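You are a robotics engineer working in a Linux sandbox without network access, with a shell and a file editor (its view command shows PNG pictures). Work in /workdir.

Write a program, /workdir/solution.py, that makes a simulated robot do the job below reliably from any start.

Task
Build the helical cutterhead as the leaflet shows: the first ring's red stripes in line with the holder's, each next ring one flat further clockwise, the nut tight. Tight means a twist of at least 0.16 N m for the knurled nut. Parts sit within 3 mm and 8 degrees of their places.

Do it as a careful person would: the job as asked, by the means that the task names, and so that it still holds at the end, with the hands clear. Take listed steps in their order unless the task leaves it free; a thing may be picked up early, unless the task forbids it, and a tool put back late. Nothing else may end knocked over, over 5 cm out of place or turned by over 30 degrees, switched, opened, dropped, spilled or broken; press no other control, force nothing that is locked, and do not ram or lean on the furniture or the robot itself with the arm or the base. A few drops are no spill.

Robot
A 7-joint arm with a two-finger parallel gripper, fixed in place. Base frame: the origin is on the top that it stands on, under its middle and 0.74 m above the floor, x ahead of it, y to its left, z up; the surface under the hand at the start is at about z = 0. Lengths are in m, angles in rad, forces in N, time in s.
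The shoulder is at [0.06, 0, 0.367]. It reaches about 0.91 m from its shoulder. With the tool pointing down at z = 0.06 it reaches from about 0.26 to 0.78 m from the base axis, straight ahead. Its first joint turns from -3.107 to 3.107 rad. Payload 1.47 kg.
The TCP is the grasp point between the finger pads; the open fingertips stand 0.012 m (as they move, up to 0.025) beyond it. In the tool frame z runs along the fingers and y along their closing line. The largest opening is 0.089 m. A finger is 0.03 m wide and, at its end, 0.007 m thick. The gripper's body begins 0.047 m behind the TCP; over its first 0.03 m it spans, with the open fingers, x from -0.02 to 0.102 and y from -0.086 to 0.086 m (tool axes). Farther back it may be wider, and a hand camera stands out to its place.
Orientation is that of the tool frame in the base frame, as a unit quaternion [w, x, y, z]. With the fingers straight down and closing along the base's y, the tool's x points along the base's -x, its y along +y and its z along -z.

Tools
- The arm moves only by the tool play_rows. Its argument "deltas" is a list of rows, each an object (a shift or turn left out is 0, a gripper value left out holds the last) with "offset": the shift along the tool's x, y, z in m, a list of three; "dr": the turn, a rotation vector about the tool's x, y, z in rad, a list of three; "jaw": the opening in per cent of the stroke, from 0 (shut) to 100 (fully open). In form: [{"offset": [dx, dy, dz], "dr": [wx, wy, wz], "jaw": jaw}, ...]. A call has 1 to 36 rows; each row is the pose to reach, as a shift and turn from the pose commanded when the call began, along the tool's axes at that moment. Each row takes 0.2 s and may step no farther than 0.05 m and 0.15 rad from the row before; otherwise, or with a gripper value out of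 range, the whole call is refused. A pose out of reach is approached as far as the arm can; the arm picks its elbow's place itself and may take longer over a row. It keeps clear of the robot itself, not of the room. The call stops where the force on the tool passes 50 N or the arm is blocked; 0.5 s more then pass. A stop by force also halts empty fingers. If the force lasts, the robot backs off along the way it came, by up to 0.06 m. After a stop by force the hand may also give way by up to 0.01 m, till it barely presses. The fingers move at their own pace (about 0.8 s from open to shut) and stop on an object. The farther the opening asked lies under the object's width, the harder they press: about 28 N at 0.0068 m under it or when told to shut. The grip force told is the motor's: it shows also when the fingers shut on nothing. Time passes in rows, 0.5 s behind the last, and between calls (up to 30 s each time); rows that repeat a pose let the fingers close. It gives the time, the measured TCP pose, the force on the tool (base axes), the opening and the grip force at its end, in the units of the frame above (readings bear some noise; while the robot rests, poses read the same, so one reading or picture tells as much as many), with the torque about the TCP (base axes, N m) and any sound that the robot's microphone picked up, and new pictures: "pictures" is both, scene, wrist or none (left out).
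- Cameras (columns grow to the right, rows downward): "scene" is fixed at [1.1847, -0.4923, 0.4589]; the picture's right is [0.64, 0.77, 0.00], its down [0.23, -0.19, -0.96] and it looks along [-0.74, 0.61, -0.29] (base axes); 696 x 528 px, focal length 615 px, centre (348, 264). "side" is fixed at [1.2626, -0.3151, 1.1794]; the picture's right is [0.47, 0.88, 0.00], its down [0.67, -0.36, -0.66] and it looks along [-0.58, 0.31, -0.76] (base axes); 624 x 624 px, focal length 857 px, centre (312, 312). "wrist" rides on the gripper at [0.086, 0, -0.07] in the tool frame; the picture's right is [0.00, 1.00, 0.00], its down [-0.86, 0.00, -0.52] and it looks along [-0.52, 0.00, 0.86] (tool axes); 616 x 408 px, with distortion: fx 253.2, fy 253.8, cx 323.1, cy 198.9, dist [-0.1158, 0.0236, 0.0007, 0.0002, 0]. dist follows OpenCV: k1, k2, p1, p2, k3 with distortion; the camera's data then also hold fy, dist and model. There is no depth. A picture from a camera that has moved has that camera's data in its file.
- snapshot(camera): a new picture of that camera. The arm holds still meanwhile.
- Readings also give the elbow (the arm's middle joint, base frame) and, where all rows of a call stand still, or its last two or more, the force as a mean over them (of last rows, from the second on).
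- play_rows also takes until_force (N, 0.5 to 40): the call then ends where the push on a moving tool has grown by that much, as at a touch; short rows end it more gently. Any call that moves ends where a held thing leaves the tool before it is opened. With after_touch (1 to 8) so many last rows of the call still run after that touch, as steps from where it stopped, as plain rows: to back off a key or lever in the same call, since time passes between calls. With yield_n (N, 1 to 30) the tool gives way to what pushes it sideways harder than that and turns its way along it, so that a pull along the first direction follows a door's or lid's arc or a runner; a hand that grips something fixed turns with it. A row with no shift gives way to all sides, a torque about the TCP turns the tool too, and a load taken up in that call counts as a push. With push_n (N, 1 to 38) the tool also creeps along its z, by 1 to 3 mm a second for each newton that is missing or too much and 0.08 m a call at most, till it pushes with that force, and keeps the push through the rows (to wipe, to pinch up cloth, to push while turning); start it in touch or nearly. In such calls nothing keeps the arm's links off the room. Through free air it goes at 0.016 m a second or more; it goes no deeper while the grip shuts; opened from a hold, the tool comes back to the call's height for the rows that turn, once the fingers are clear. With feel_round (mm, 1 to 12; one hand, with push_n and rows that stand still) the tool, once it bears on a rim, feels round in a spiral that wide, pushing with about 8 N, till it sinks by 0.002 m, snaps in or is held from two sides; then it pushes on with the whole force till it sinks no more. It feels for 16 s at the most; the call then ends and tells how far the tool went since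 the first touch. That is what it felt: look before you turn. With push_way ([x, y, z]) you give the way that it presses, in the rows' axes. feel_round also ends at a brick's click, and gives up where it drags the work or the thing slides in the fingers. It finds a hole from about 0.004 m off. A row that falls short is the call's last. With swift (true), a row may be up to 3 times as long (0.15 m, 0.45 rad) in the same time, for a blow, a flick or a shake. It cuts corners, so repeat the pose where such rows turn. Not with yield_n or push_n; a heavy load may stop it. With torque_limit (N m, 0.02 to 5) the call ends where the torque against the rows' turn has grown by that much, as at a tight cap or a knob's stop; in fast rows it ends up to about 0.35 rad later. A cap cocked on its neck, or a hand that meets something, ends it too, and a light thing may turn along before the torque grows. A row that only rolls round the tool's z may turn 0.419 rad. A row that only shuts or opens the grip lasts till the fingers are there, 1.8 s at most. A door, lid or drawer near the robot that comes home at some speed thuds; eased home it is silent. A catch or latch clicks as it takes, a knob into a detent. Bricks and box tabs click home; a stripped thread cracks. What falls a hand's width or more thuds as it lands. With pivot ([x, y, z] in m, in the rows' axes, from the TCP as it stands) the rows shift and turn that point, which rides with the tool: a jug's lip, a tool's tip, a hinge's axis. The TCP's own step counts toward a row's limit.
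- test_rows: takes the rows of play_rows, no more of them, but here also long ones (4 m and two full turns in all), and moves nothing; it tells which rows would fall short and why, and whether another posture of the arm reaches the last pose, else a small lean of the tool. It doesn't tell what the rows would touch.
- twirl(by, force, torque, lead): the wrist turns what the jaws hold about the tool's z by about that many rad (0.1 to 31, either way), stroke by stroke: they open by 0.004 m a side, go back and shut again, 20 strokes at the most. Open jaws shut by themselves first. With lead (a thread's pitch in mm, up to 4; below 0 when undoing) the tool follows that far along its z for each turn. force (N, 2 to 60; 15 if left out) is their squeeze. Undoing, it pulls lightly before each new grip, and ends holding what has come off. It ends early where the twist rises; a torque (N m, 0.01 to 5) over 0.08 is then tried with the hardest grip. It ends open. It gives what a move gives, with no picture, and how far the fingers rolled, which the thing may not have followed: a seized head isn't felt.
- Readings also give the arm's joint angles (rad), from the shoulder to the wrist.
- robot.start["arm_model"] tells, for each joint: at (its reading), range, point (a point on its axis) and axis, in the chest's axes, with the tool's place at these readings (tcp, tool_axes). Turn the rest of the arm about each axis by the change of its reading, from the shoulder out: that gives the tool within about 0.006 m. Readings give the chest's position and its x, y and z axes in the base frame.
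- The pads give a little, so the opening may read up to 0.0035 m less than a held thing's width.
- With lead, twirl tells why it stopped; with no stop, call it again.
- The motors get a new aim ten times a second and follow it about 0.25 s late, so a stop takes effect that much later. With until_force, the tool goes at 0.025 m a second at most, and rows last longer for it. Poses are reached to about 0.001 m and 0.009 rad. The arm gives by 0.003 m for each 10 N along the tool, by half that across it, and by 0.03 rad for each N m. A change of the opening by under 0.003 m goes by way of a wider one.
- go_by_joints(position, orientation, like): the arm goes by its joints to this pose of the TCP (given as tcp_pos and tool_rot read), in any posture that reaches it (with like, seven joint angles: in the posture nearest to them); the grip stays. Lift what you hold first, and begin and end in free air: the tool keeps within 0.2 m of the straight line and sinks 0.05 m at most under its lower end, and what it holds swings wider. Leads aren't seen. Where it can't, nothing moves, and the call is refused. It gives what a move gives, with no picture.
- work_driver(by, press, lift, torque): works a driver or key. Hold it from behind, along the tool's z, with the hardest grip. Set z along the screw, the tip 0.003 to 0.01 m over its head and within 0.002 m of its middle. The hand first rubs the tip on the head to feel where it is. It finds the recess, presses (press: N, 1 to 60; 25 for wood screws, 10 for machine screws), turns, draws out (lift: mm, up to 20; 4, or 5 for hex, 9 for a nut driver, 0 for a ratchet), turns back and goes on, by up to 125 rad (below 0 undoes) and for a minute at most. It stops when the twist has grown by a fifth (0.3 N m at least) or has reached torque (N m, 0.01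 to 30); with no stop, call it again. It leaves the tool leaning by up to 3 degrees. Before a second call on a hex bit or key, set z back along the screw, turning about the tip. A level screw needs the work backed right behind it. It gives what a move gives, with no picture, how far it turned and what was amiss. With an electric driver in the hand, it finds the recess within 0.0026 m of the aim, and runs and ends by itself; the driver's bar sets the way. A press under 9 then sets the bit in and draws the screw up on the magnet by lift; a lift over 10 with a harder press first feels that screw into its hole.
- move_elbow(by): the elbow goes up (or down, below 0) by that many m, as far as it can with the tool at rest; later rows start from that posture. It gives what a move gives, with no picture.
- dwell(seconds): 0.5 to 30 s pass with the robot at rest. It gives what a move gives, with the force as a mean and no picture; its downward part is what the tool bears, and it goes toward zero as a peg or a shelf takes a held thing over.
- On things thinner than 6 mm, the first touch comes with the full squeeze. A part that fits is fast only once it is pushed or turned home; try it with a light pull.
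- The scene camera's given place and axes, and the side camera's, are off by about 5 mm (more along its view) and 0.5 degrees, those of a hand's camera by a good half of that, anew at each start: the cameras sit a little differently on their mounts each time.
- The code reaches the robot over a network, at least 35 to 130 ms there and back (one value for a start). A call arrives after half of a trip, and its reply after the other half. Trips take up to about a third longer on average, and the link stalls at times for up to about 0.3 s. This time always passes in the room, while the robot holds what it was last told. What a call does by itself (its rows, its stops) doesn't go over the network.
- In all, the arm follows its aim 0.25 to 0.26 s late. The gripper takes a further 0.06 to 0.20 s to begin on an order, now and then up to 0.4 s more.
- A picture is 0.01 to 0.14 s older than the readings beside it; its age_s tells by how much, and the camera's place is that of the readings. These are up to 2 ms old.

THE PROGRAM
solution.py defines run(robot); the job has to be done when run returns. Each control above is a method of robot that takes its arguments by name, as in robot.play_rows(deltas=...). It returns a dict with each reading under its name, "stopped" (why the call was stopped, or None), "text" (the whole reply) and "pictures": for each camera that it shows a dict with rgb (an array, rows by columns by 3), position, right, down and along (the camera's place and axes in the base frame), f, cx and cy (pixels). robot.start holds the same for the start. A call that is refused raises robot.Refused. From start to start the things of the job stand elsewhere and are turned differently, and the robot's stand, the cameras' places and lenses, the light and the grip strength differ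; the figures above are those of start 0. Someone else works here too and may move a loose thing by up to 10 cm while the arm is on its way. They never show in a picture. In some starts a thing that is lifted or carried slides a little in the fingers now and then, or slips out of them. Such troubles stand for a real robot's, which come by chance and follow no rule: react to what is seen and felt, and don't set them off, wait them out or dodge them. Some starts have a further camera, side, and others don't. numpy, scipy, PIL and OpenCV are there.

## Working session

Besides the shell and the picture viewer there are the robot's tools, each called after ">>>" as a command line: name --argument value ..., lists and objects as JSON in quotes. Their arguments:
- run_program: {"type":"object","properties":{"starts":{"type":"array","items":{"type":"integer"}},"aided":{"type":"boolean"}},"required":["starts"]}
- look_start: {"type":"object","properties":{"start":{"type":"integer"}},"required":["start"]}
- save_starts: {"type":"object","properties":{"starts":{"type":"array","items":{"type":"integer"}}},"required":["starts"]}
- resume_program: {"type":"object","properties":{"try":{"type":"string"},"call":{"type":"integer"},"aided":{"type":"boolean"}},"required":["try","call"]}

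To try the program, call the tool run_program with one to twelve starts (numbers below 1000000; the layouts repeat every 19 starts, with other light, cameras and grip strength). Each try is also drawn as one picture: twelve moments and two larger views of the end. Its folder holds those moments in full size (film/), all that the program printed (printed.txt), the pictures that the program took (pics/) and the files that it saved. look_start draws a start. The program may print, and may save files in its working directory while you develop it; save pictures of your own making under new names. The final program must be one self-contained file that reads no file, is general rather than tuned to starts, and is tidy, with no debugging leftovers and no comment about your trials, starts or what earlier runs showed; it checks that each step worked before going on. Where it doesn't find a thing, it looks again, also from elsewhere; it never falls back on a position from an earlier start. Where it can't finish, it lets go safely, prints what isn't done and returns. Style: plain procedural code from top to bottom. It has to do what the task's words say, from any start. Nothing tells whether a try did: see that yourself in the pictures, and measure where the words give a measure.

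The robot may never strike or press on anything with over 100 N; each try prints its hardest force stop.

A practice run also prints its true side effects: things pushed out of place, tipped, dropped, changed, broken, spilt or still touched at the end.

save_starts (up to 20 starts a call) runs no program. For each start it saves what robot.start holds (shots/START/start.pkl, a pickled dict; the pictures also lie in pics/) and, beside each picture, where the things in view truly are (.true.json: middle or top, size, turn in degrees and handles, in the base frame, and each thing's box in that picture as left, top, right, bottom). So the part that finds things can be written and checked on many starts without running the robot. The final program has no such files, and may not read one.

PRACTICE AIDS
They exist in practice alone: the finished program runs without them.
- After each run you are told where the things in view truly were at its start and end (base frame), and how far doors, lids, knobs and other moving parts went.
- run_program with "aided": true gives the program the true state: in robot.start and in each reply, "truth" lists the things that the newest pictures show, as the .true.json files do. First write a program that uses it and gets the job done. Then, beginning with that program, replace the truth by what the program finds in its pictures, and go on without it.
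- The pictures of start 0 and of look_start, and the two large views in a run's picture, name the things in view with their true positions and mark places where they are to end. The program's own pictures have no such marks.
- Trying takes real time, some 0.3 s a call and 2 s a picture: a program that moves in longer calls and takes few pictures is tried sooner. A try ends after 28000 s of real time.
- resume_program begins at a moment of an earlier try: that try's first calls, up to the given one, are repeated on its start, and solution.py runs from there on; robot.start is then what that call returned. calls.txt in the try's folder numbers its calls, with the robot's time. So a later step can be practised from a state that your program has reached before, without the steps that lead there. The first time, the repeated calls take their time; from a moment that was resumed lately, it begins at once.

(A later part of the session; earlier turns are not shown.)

>>> run_program --starts '[95,96,98,99,100,101,102,103,104,106,107,154]' --aided false

```text
start 95: the program ran to its end; ended at 720 s after 360 calls; force stops 0; side effects: none; picture: runs/047_start95/film.png
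truly, at the start (base frame, m): cutter ring middle [0.38, 0.081, 0.008], turned -29.0 degrees; cutter ring middle [0.332, 0.167, 0.008], turned -96.0 degrees; cutter ring middle [0.229, 0.101, 0.008], turned 144.0 degrees; cutter ring middle [0.52, 0.292, 0.008], turned -138.0 degrees; cutter ring middle [0.253, 0.191, 0.008], turned 3.0 degrees; cutter ring middle [0.205, 0.288, 0.008], turned 5.0 degrees; cutter ring middle [0.298, 0.272, 0.008], turned 162.0 degrees; end collar middle [0.376, 0.282, 0.005], turned -32.0 degrees; ball bearing middle [0.602, 0.108, 0.005], turned 82.0 degrees; bearing housing middle [0.468, 0.05, 0.007], turned -29.0 degrees; drive pulley middle [0.796, 0.052, 0.012], turned -35.0 degrees; knurled nut middle [0.707, 0.16, 0.007], turned 96.0 degrees
truly, at the end (base frame, m): cutter ring middle [0.48, 0.19, 0.053], turned -60.0 degrees; cutter ring middle [0.48, 0.19, 0.068], turned -120.0 degrees; cutter ring middle [0.48, 0.19, 0.128], turned 180.0 degrees; cutter ring middle [0.48, 0.19, 0.038], turned -180.0 degrees; cutter ring middle [0.48, 0.19, 0.098], turned -61.0 degrees; cutter ring middle [0.48, 0.19, 0.113], turned -119.0 degrees; cutter ring middle [0.48, 0.19, 0.083], turned -180.0 degrees; end collar middle [0.48, 0.19, 0.14], turned -45.0 degrees; ball bearing middle [0.48, 0.19, 0.15], turned 95.0 degrees; bearing housing middle [0.48, 0.191, 0.152], turned 0.0 degrees; drive pulley middle [0.48, 0.19, 0.167], turned 0.0 degrees; knurled nut middle [0.48, 0.19, 0.186], turned 116.0 degrees; leaflet middle [0.481, 0.452, 0.133], turned 2.0 degrees
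The cutterhead is built.

start 96: the program ran to its end; ended at 1346 s after 701 calls; force stops 0; side effects: none; picture: runs/047_start96/film.png
truly, at the start (base frame, m): cutter ring middle [0.36, 0.257, 0.008], turned 65.0 degrees; cutter ring middle [0.336, 0.172, 0.008], turned 72.0 degrees; cutter ring middle [0.172, 0.235, 0.008], turned 165.0 degrees; cutter ring middle [0.332, 0.348, 0.008], turned 109.0 degrees; cutter ring middle [0.24, 0.341, 0.008], turned 11.0 degrees; cutter ring middle [0.173, 0.454, 0.008], turned -46.0 degrees; cutter ring middle [0.308, 0.436, 0.008], turned -179.0 degrees; end collar middle [0.673, 0.355, 0.005], turned 172.0 degrees; ball bearing middle [0.76, 0.257, 0.005], turned -4.0 degrees; bearing housing middle [0.489, 0.226, 0.007], turned -48.0 degrees; drive pulley middle [0.655, 0.442, 0.012], turned 152.0 degrees; knurled nut middle [0.771, 0.377, 0.007], turned 107.0 degrees
truly, at the end (base frame, m): cutter ring middle [0.48, 0.34, 0.038], turned 0.0 degrees; cutter ring middle [0.48, 0.34, 0.083], turned 0.0 degrees; cutter ring middle [0.48, 0.34, 0.128], turned 180.0 degrees; cutter ring middle [0.48, 0.34, 0.053], turned 120.0 degrees; cutter ring middle [0.48, 0.34, 0.098], turned -60.0 degrees; cutter ring middle [0.48, 0.34, 0.113], turned -120.0 degrees; cutter ring middle [0.48, 0.34, 0.068], turned -120.0 degrees; end collar middle [0.48, 0.34, 0.14], turned -179.0 degrees; ball bearing middle [0.48, 0.34, 0.15], turned 15.0 degrees; bearing housing middle [0.48, 0.341, 0.152], turned -120.0 degrees; drive pulley middle [0.48, 0.34, 0.167], turned 0.0 degrees; knurled nut middle [0.48, 0.34, 0.186], turned 166.0 degrees; leaflet middle [0.504, 0.599, 0.133], turned -1.0 degrees
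Setback: stopped in row 12: the held thing left the tool; the commanded pose is now the measured one.
Setback: stopped in row 8: the held thing left the tool; the commanded pose is now the measured one.
Setback: stopped in row 2: the held thing left the tool; the commanded pose is now the measured one.
Setback: stopped in row 11: the held thing left the tool; the commanded pose is now the measured one.
Setback: stopped in row 14: the held thing left the tool; the commanded pose is now the measured one.
Setback: stopped in row 7: the held thing left the tool; the commanded pose is now the measured one.
Setback: stopped in row 12: the held thing left the tool; the commanded pose is now the measured one.
The cutterhead is built.

start 98: the program ran to its end; ended at 802 s after 399 calls; force stops 0; side effects: none; picture: runs/047_start98/film.png
truly, at the start (base frame, m): cutter ring middle [0.084, -0.351, 0.008], turned 3.0 degrees; cutter ring middle [0.103, -0.171, 0.008], turned 1.0 degrees; cutter ring middle [0.189, -0.003, 0.008], turned 28.0 degrees; cutter ring middle [0.193, -0.192, 0.008], turned -169.0 degrees; cutter ring middle [0.169, -0.093, 0.008], turned -63.0 degrees; cutter ring middle [0.376, -0.041, 0.008], turned 103.0 degrees; cutter ring middle [0.315, -0.209, 0.008], turned 143.0 degrees; end collar middle [0.239, -0.601, 0.005], turned 78.0 degrees; ball bearing middle [0.107, -0.485, 0.005], turned -1.0 degrees; bearing housing middle [0.321, -0.475, 0.007], turned 30.0 degrees; drive pulley middle [0.162, -0.311, 0.012], turned -24.0 degrees; knurled nut middle [0.197, -0.701, 0.007], turned 146.0 degrees
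truly, at the end (base frame, m): cutter ring middle [0.24, -0.33, 0.068], turned -30.0 degrees; cutter ring middle [0.24, -0.33, 0.098], turned 30.0 degrees; cutter ring middle [0.24, -0.33, 0.128], turned -90.0 degrees; cutter ring middle [0.24, -0.33, 0.053], turned -150.0 degrees; cutter ring middle [0.24, -0.33, 0.113], turned 150.0 degrees; cutter ring middle [0.24, -0.33, 0.083], turned 90.0 degrees; cutter ring middle [0.24, -0.33, 0.038], turned 91.0 degrees; end collar middle [0.24, -0.33, 0.14], turned 87.0 degrees; ball bearing middle [0.24, -0.33, 0.15], turned 17.0 degrees; bearing housing middle [0.24, -0.33, 0.152], turned 30.0 degrees; drive pulley middle [0.24, -0.33, 0.167], turned -90.0 degrees; knurled nut middle [0.24, -0.33, 0.186], turned 164.0 degrees; leaflet middle [0.508, -0.353, 0.133], turned -92.0 degrees
The cutterhead is built.

start 99: the program ran to its end; ended at 705 s after 358 calls; force stops 0; side effects: none; picture: runs/047_start99/film.png
truly, at the start (base frame, m): cutter ring middle [0.403, -0.016, 0.008], turned -25.0 degrees; cutter ring middle [0.315, 0.02, 0.008], turned 75.0 degrees; cutter ring middle [0.195, 0.097, 0.008], turned 157.0 degrees; cutter ring middle [0.727, 0.155, 0.008], turned -147.0 degrees; cutter ring middle [0.353, 0.101, 0.008], turned 5.0 degrees; cutter ring middle [0.266, 0.19, 0.008], turned 154.0 degrees; cutter ring middle [0.411, 0.261, 0.008], turned 143.0 degrees; end collar middle [0.822, 0.256, 0.005], turned -90.0 degrees; ball bearing middle [0.687, 0.08, 0.005], turned -61.0 degrees; bearing housing middle [0.616, 0.234, 0.007], turned 44.0 degrees; drive pulley middle [0.611, 0.003, 0.012], turned 119.0 degrees; knurled nut middle [0.75, 0.05, 0.007], turned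 -129.0 degrees
truly, at the end (base frame, m): cutter ring middle [0.53, 0.14, 0.083], turned 0.0 degrees; cutter ring middle [0.53, 0.14, 0.098], turned 120.0 degrees; cutter ring middle [0.53, 0.14, 0.128], turned 180.0 degrees; cutter ring middle [0.53, 0.14, 0.068], turned -120.0 degrees; cutter ring middle [0.53, 0.14, 0.053], turned -60.0 degrees; cutter ring middle [0.53, 0.14, 0.113], turned 60.0 degrees; cutter ring middle [0.53, 0.14, 0.038], turned 180.0 degrees; end collar middle [0.53, 0.14, 0.14], turned -80.0 degrees; ball bearing middle [0.53, 0.14, 0.15], turned -55.0 degrees; bearing housing middle [0.531, 0.14, 0.152], turned 57.0 degrees; drive pulley middle [0.53, 0.14, 0.167], turned 0.0 degrees; knurled nut middle [0.53, 0.14, 0.186], turned -114.0 degrees; leaflet middle [0.53, 0.419, 0.133], turned 0.0 degrees
The cutterhead is built.

start 100: the program ran to its end; ended at 775 s after 397 calls; force stops 0; side effects: none; picture: runs/047_start100/film.png
truly, at the start (base frame, m): cutter ring middle [0.432, 0.053, 0.008], turned -83.0 degrees; cutter ring middle [0.289, 0.139, 0.008], turned 37.0 degrees; cutter ring middle [0.168, 0.158, 0.008], turned 146.0 degrees; cutter ring middle [0.387, 0.338, 0.008], turned -86.0 degrees; cutter ring middle [0.357, 0.246, 0.008], turned 21.0 degrees; cutter ring middle [0.052, 0.305, 0.008], turned -29.0 degrees; cutter ring middle [0.282, 0.337, 0.008], turned 144.0 degrees; end collar middle [0.707, 0.126, 0.005], turned 163.0 degrees; ball bearing middle [0.386, 0.149, 0.005], turned -85.0 degrees; bearing housing middle [0.679, 0.219, 0.007], turned -132.0 degrees; drive pulley middle [0.742, 0.395, 0.012], turned 126.0 degrees; knurled nut middle [0.808, 0.147, 0.007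], turned 172.0 degrees; leaflet middle [0.476, 0.501, 0.133], turned -2.0 degrees
truly, at the end (base frame, m): cutter ring middle [0.48, 0.24, 0.068], turned -120.0 degrees; cutter ring middle [0.48, 0.24, 0.083], turned 0.0 degrees; cutter ring middle [0.48, 0.24, 0.128], turned 180.0 degrees; cutter ring middle [0.48, 0.24, 0.053], turned -60.0 degrees; cutter ring middle [0.48, 0.24, 0.038], turned 0.0 degrees; cutter ring middle [0.48, 0.24, 0.113], turned -120.0 degrees; cutter ring middle [0.48, 0.24, 0.098], turned -60.0 degrees; end collar middle [0.48, 0.24, 0.14], turned -177.0 degrees; ball bearing middle [0.48, 0.24, 0.15], turned -66.0 degrees; bearing housing middle [0.481, 0.24, 0.152], turned -120.0 degrees; drive pulley middle [0.48, 0.24, 0.167], turned 0.0 degrees; knurled nut middle [0.48, 0.24, 0.186], turned 137.0 degrees; leaflet middle [0.476, 0.501, 0.133], turned -2.0 degrees
The cutterhead is built.

start 101: the program ran to its end; ended at 773 s after 394 calls; force stops 0; side effects: none; picture: runs/047_start101/film.png
truly, at the start (base frame, m): cutter ring middle [0.397, 0.039, 0.008], turned 153.0 degrees; cutter ring middle [0.274, 0.095, 0.008], turned 99.0 degrees; cutter ring middle [0.223, 0.011, 0.008], turned 146.0 degrees; cutter ring middle [0.382, 0.138, 0.008], turned -75.0 degrees; cutter ring middle [0.281, 0.189, 0.008], turned 32.0 degrees; cutter ring middle [0.179, 0.205, 0.008], turned -172.0 degrees; cutter ring middle [0.273, 0.288, 0.008], turned 154.0 degrees; end collar middle [0.688, 0.071, 0.005], turned -88.0 degrees; ball bearing middle [0.371, 0.265, 0.005], turned 90.0 degrees; bearing housing middle [0.605, 0.119, 0.007], turned -8.0 degrees; drive pulley middle [0.732, 0.328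, 0.012], turned 105.0 degrees; knurled nut middle [0.602, 0.227, 0.007], turned 28.0 degrees; leaflet middle [0.441, 0.452, 0.133], turned -4.0 degrees
truly, at the end (base frame, m): cutter ring middle [0.48, 0.19, 0.038], turned -180.0 degrees; cutter ring middle [0.48, 0.19, 0.068], turned 60.0 degrees; cutter ring middle [0.48, 0.19, 0.128], turned -180.0 degrees; cutter ring middle [0.48, 0.19, 0.098], turned -60.0 degrees; cutter ring middle [0.48, 0.19, 0.053], turned -60.0 degrees; cutter ring middle [0.48, 0.19, 0.113], turned -120.0 degrees; cutter ring middle [0.48, 0.19, 0.083], turned -180.0 degrees; end collar middle [0.48, 0.19, 0.14], turned -73.0 degrees; ball bearing middle [0.48, 0.19, 0.15], turned 64.0 degrees; bearing housing middle [0.48, 0.191, 0.152], turned 2.0 degrees; drive pulley middle [0.48, 0.19, 0.167], turned 0.0 degrees; knurled nut middle [0.48, 0.19, 0.186], turned 33.0 degrees; leaflet middle [0.441, 0.452, 0.133], turned -4.0 degrees
The cutterhead is built.

start 102: the program ran to its end; ended at 737 s after 359 calls; force stops 0; side effects: none; picture: runs/047_start102/film.png
truly, at the start (base frame, m): cutter ring middle [0.589, 0.165, 0.008], turned 73.0 degrees; cutter ring middle [0.369, 0.06, 0.008], turned 63.0 degrees; cutter ring middle [0.166, 0.199, 0.008], turned 123.0 degrees; cutter ring middle [0.344, 0.236, 0.008], turned -95.0 degrees; cutter ring middle [0.284, 0.122, 0.008], turned -12.0 degrees; cutter ring middle [0.144, 0.329, 0.008], turned -93.0 degrees; cutter ring middle [0.244, 0.284, 0.008], turned 179.0 degrees; end collar middle [0.713, 0.125, 0.005], turned -36.0 degrees; ball bearing middle [0.455, 0.067, 0.005], turned 105.0 degrees; bearing housing middle [0.653, 0.333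, 0.007], turned -45.0 degrees; drive pulley middle [0.764, 0.331, 0.012], turned -163.0 degrees; knurled nut middle [0.54, 0.359, 0.007], turned 29.0 degrees
truly, at the end (base frame, m): cutter ring middle [0.48, 0.24, 0.038], turned 180.0 degrees; cutter ring middle [0.48, 0.24, 0.068], turned 60.0 degrees; cutter ring middle [0.48, 0.24, 0.128], turned 180.0 degrees; cutter ring middle [0.48, 0.24, 0.053], turned -60.0 degrees; cutter ring middle [0.48, 0.24, 0.083], turned 0.0 degrees; cutter ring middle [0.48, 0.24, 0.113], turned -120.0 degrees; cutter ring middle [0.48, 0.24, 0.098], turned 120.0 degrees; end collar middle [0.48, 0.24, 0.14], turned -16.0 degrees; ball bearing middle [0.48, 0.24, 0.15], turned 125.0 degrees; bearing housing middle [0.48, 0.24, 0.152], turned -62.0 degrees; drive pulley middle [0.48, 0.24, 0.167], turned 1.0 degrees; knurled nut middle [0.48, 0.24, 0.186], turned 113.0 degrees; leaflet middle [0.493, 0.511, 0.133], turned 2.0 degrees
The cutterhead is built.

start 103: the program ran to its end; ended at 811 s after 403 calls; force stops 0; side effects: none; picture: runs/047_start103/film.png
truly, at the start (base frame, m): cutter ring middle [0.261, 0.352, 0.008], turned -77.0 degrees; cutter ring middle [0.163, 0.421, 0.008], turned 72.0 degrees; cutter ring middle [0.252, 0.484, 0.008], turned 38.0 degrees; cutter ring middle [0.361, 0.265, 0.008], turned 67.0 degrees; cutter ring middle [0.37, 0.432, 0.008], turned -72.0 degrees; cutter ring middle [0.48, 0.541, 0.008], turned -13.0 degrees; cutter ring middle [0.45, 0.36, 0.008], turned 83.0 degrees; end collar middle [0.19, 0.184, 0.005], turned -155.0 degrees; ball bearing middle [0.459, 0.282, 0.005], turned 167.0 degrees; bearing housing middle [0.447, 0.027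, 0.007], turned 47.0 degrees; drive pulley middle [0.42, -0.149, 0.012], turned -129.0 degrees; knurled nut middle [0.275, 0.034, 0.007], turned -91.0 degrees
truly, at the end (base frame, m): cutter ring middle [0.34, 0.17, 0.053], turned -150.0 degrees; cutter ring middle [0.34, 0.17, 0.098], turned 30.0 degrees; cutter ring middle [0.34, 0.17, 0.113], turned -30.0 degrees; cutter ring middle [0.34, 0.17, 0.038], turned 90.0 degrees; cutter ring middle [0.34, 0.17, 0.083], turned -90.0 degrees; cutter ring middle [0.34, 0.17, 0.128], turned -90.0 degrees; cutter ring middle [0.34, 0.17, 0.068], turned -30.0 degrees; end collar middle [0.34, 0.17, 0.14], turned -166.0 degrees; ball bearing middle [0.34, 0.17, 0.15], turned 49.0 degrees; bearing housing middle [0.341, 0.17, 0.152], turned 90.0 degrees; drive pulley middle [0.34, 0.17, 0.167], turned -90.0 degrees; knurled nut middle [0.34, 0.17, 0.186], turned -94.0 degrees; leaflet middle [0.607, 0.254, 0.133], turned -90.0 degrees
Setback: stopped in row 7: the held thing left the tool; the commanded pose is now the measured one.
Setback: stopped in row 10: the held thing left the tool; the commanded pose is now the measured one.
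Setback: stopped in row 3: the held thing left the tool; the commanded pose is now the measured one.
The cutterhead is built.

start 104: the program ran to its end; ended at 808 s after 404 calls; force stops 0; side effects: none; picture: runs/047_start104/film.png
truly, at the start (base frame, m): cutter ring middle [0.462, 0.079, 0.008], turned -111.0 degrees; cutter ring middle [0.29, 0.002, 0.008], turned -11.0 degrees; cutter ring middle [0.166, 0.082, 0.008], turned 105.0 degrees; cutter ring middle [0.32, 0.285, 0.008], turned -48.0 degrees; cutter ring middle [0.176, 0.218, 0.008], turned 137.0 degrees; cutter ring middle [0.149, 0.431, 0.008], turned 93.0 degrees; cutter ring middle [0.282, 0.373, 0.008], turned -87.0 degrees; end collar middle [0.61, 0.261, 0.005], turned -69.0 degrees; ball bearing middle [0.714, 0.25, 0.005], turned 62.0 degrees; bearing housing middle [0.496, 0.36, 0.007], turned -162.0 degrees; drive pulley middle [0.612, 0.126, 0.012], turned 149.0 degrees; knurled nut middle [0.702, 0.328, 0.007], turned -78.0 degrees
truly, at the end (base frame, m): cutter ring middle [0.48, 0.24, 0.038], turned -1.0 degrees; cutter ring middle [0.48, 0.24, 0.098], turned -60.0 degrees; cutter ring middle [0.48, 0.24, 0.128], turned -180.0 degrees; cutter ring middle [0.48, 0.24, 0.053], turned -60.0 degrees; cutter ring middle [0.48, 0.24, 0.113], turned 59.0 degrees; cutter ring middle [0.48, 0.24, 0.083], turned -1.0 degrees; cutter ring middle [0.48, 0.24, 0.068], turned 60.0 degrees; end collar middle [0.48, 0.24, 0.14], turned -70.0 degrees; ball bearing middle [0.48, 0.24, 0.15], turned 71.0 degrees; bearing housing middle [0.48, 0.241, 0.152], turned 180.0 degrees; drive pulley middle [0.48, 0.24, 0.167], turned 0.0 degrees; knurled nut middle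 [0.48, 0.24, 0.186], turned -107.0 degrees; leaflet middle [0.464, 0.521, 0.133], turned 0.0 degrees
Setback: the cutter ring isn't where it was seen.
The cutterhead is built.

start 106: the program ran to its end; ended at 790 s after 394 calls; force stops 0; side effects: none; picture: runs/047_start106/film.png
truly, at the start (base frame, m): cutter ring middle [0.407, 0.113, 0.008], turned 177.0 degrees; cutter ring middle [0.396, -0.045, 0.008], turned 1.0 degrees; cutter ring middle [0.223, 0.083, 0.008], turned 137.0 degrees; cutter ring middle [0.581, 0.271, 0.008], turned 22.0 degrees; cutter ring middle [0.321, 0.06, 0.008], turned -19.0 degrees; cutter ring middle [0.244, 0.219, 0.008], turned -134.0 degrees; cutter ring middle [0.35, 0.213, 0.008], turned -64.0 degrees; end collar middle [0.706, 0.009, 0.005], turned -20.0 degrees; ball bearing middle [0.729, 0.173, 0.005], turned -105.0 degrees; bearing housing middle [0.576, 0.043, 0.007], turned 166.0 degrees; drive pulley middle [0.779, -0.099, 0.012], turned 19.0 degrees; knurled nut middle [0.684, 0.09, 0.007], turned 5.0 degrees; leaflet middle [0.514, 0.421, 0.133], turned 1.0 degrees
truly, at the end (base frame, m): cutter ring middle [0.53, 0.14, 0.038], turned 180.0 degrees; cutter ring middle [0.53, 0.14, 0.098], turned -60.0 degrees; cutter ring middle [0.53, 0.14, 0.128], turned 180.0 degrees; cutter ring middle [0.53, 0.14, 0.053], turned -60.0 degrees; cutter ring middle [0.53, 0.14, 0.083], turned 0.0 degrees; cutter ring middle [0.53, 0.14, 0.113], turned -120.0 degrees; cutter ring middle [0.53, 0.14, 0.068], turned -120.0 degrees; end collar middle [0.53, 0.14, 0.14], turned -4.0 degrees; ball bearing middle [0.53, 0.14, 0.15], turned -98.0 degrees; bearing housing middle [0.53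, 0.14, 0.152], turned 118.0 degrees; drive pulley middle [0.53, 0.14, 0.167], turned 1.0 degrees; knurled nut middle [0.53, 0.14, 0.186], turned 13.0 degrees; leaflet middle [0.514, 0.421, 0.133], turned 1.0 degrees
Setback: stopped in row 2: the held thing left the tool; the commanded pose is now the measured one.
Setback: the fingers didn't close on the cutter ring.
The cutterhead is built.

start 107: the program ran to its end; ended at 785 s after 392 calls; force stops 0; side effects: none; picture: runs/047_start107/film.png
truly, at the start (base frame, m): cutter ring middle [0.271, 0.285, 0.008], turned -155.0 degrees; cutter ring middle [0.172, 0.147, 0.008], turned 50.0 degrees; cutter ring middle [0.165, 0.244, 0.008], turned 98.0 degrees; cutter ring middle [0.383, 0.47, 0.008], turned 129.0 degrees; cutter ring middle [0.141, 0.39, 0.008], turned -26.0 degrees; cutter ring middle [0.045, 0.367, 0.008], turned 0.0 degrees; cutter ring middle [0.231, 0.386, 0.008], turned 102.0 degrees; end collar middle [0.342, 0.183, 0.005], turned 50.0 degrees; ball bearing middle [0.665, 0.168, 0.005], turned 82.0 degrees; bearing housing middle [0.54, 0.399, 0.007], turned -48.0 degrees; drive pulley middle [0.492, 0.245, 0.012], turned 65.0 degrees; knurled nut middle [0.634, 0.374, 0.007], turned -50.0 degrees
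truly, at the end (base frame, m): cutter ring middle [0.38, 0.34, 0.038], turned 0.0 degrees; cutter ring middle [0.38, 0.34, 0.128], turned 180.0 degrees; cutter ring middle [0.38, 0.34, 0.113], turned 60.0 degrees; cutter ring middle [0.38, 0.34, 0.053], turned 120.0 degrees; cutter ring middle [0.38, 0.34, 0.083], turned 0.0 degrees; cutter ring middle [0.38, 0.34, 0.098], turned -60.0 degrees; cutter ring middle [0.38, 0.34, 0.068], turned 60.0 degrees; end collar middle [0.38, 0.34, 0.14], turned 67.0 degrees; ball bearing middle [0.38, 0.34, 0.15], turned 109.0 degrees; bearing housing middle [0.38, 0.34, 0.152], turned -60.0 degrees; drive pulley middle [0.38, 0.34, 0.167], turned 0.0 degrees; knurled nut middle [0.38, 0.34, 0.186], turned -33.0 degrees; leaflet middle [0.355, 0.622, 0.133], turned 1.0 degrees
Setback: the cutter ring isn't where it was seen.
Setback: stopped in row 11: the held thing left the tool; the commanded pose is now the measured one.
The cutterhead is built.

start 154: the program ran to its end; ended at 988 s after 622 calls; force stops 0; side effects: none; picture: runs/047_start154/film.png
truly, at the start (base frame, m): cutter ring middle [0.677, -0.289, 0.008], turned -99.0 degrees; cutter ring middle [0.585, -0.322, 0.008], turned -173.0 degrees; cutter ring middle [0.742, -0.428, 0.008], turned -93.0 degrees; cutter ring middle [0.375, -0.384, 0.008], turned 36.0 degrees; cutter ring middle [0.65, -0.458, 0.008], turned 140.0 degrees; cutter ring middle [0.58, -0.625, 0.008], turned -154.0 degrees; cutter ring middle [0.468, -0.48, 0.008], turned -42.0 degrees; end collar middle [0.299, -0.095, 0.005], turned -156.0 degrees; ball bearing middle [0.533, -0.086, 0.005], turned 139.0 degrees; bearing housing middle [0.362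, 0.083, 0.007], turned 133.0 degrees; drive pulley middle [0.302, -0.262, 0.012], turned -52.0 degrees; knurled nut middle [0.209, -0.07, 0.007], turned -175.0 degrees; leaflet middle [0.166, -0.406, 0.133], turned 136.0 degrees
truly, at the end (base frame, m): cutter ring middle [0.445, -0.29, 0.083], turned -46.0 degrees; cutter ring middle [0.445, -0.29, 0.053], turned 74.0 degrees; cutter ring middle [0.445, -0.29, 0.113], turned -165.0 degrees; cutter ring middle [0.445, -0.29, 0.038], turned 135.0 degrees; cutter ring middle [0.445, -0.29, 0.098], turned 75.0 degrees; cutter ring middle [0.445, -0.29, 0.128], turned 135.0 degrees; cutter ring middle [0.445, -0.29, 0.068], turned 15.0 degrees; end collar middle [0.445, -0.29, 0.14], turned -173.0 degrees; ball bearing middle [0.445, -0.29, 0.15], turned 113.0 degrees; bearing housing middle [0.446, -0.29, 0.152], turned 75.0 degrees; drive pulley middle [0.445, -0.29, 0.167], turned 136.0 degrees; knurled nut middle [0.445, -0.29, 0.186], turned 176.0 degrees; leaflet middle [0.166, -0.406, 0.133], turned 136.0 degrees
Setback: stopped in row 3: the held thing left the tool; the commanded pose is now the measured one.
Setback: stopped in row 4: the held thing left the tool; the commanded pose is now the measured one.
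Setback: stopped in row 3: the held thing left the tool; the commanded pose is now the measured one.
Setback: the bearing housing isn't where it was seen.
The cutterhead is built.
```

```bash
cd /workdir && cmp solution.py runs/047_start154/solution.py && echo "final file is the one that ran"; cat runs/034_*/printed.txt runs/035_*/printed.txt runs/047_*/printed.txt | sed 's/stopped in row [0-9]*: //' | sort | uniq -c; grep -l "left the tool" runs/034_*/printed.txt runs/035_*/printed.txt runs/047_*/printed.txt | wc -l
```

```text
final file is the one that ran
      1 Setback: the bearing housing isn't where it was seen.
      1 Setback: the cutter ring isn't seen on its seat.
      6 Setback: the cutter ring isn't where it was seen.
      2 Setback: the fingers didn't close on the cutter ring.
     42 Setback: the held thing left the tool; the commanded pose is now the measured one.
      1 Setback: the nut didn't take the thread.
     36 The cutterhead is built.
16
```

View /workdir/runs/047_start96/film.png

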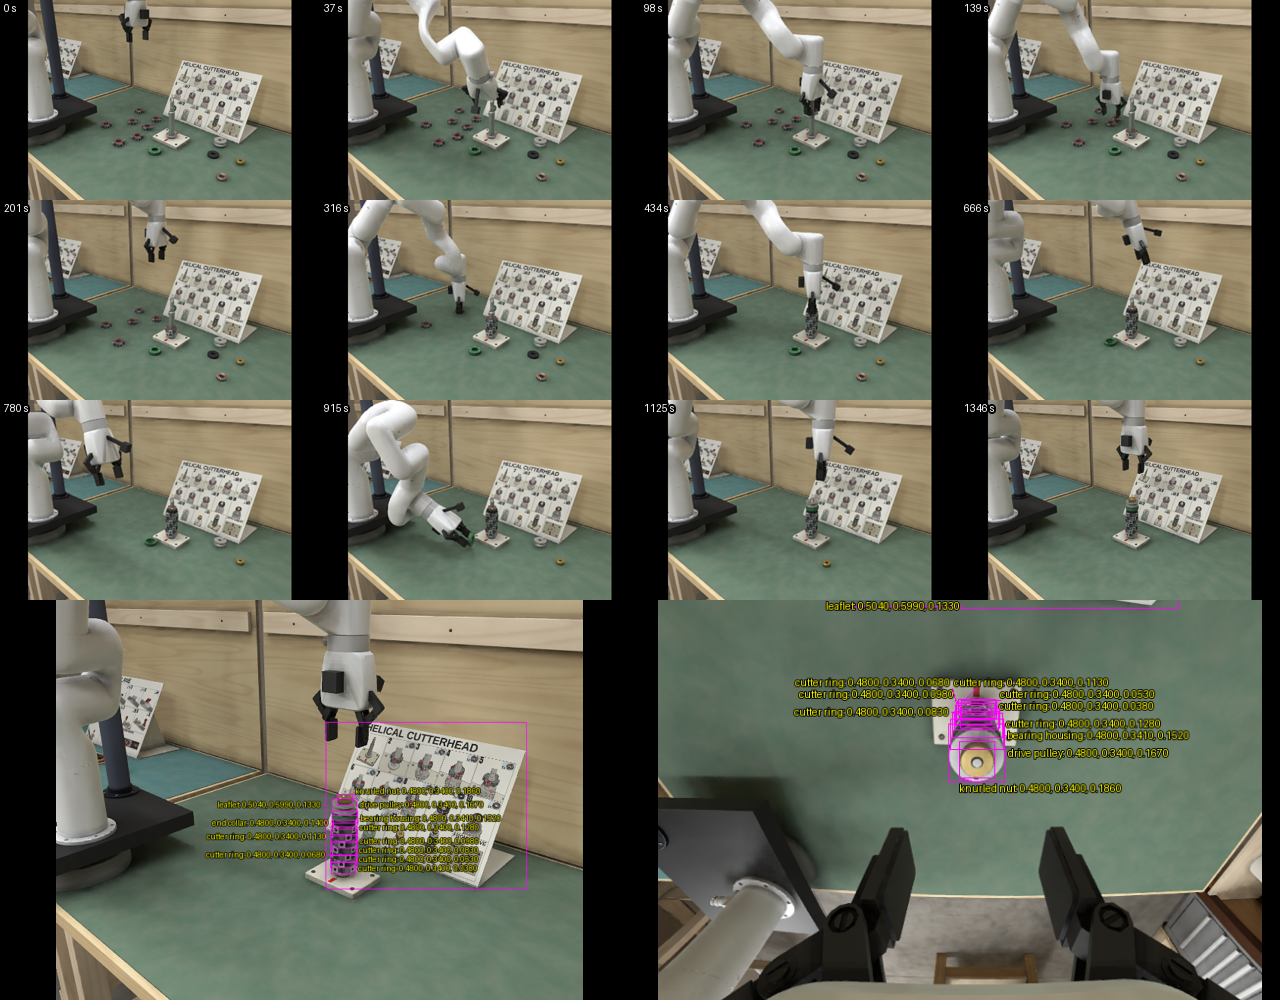

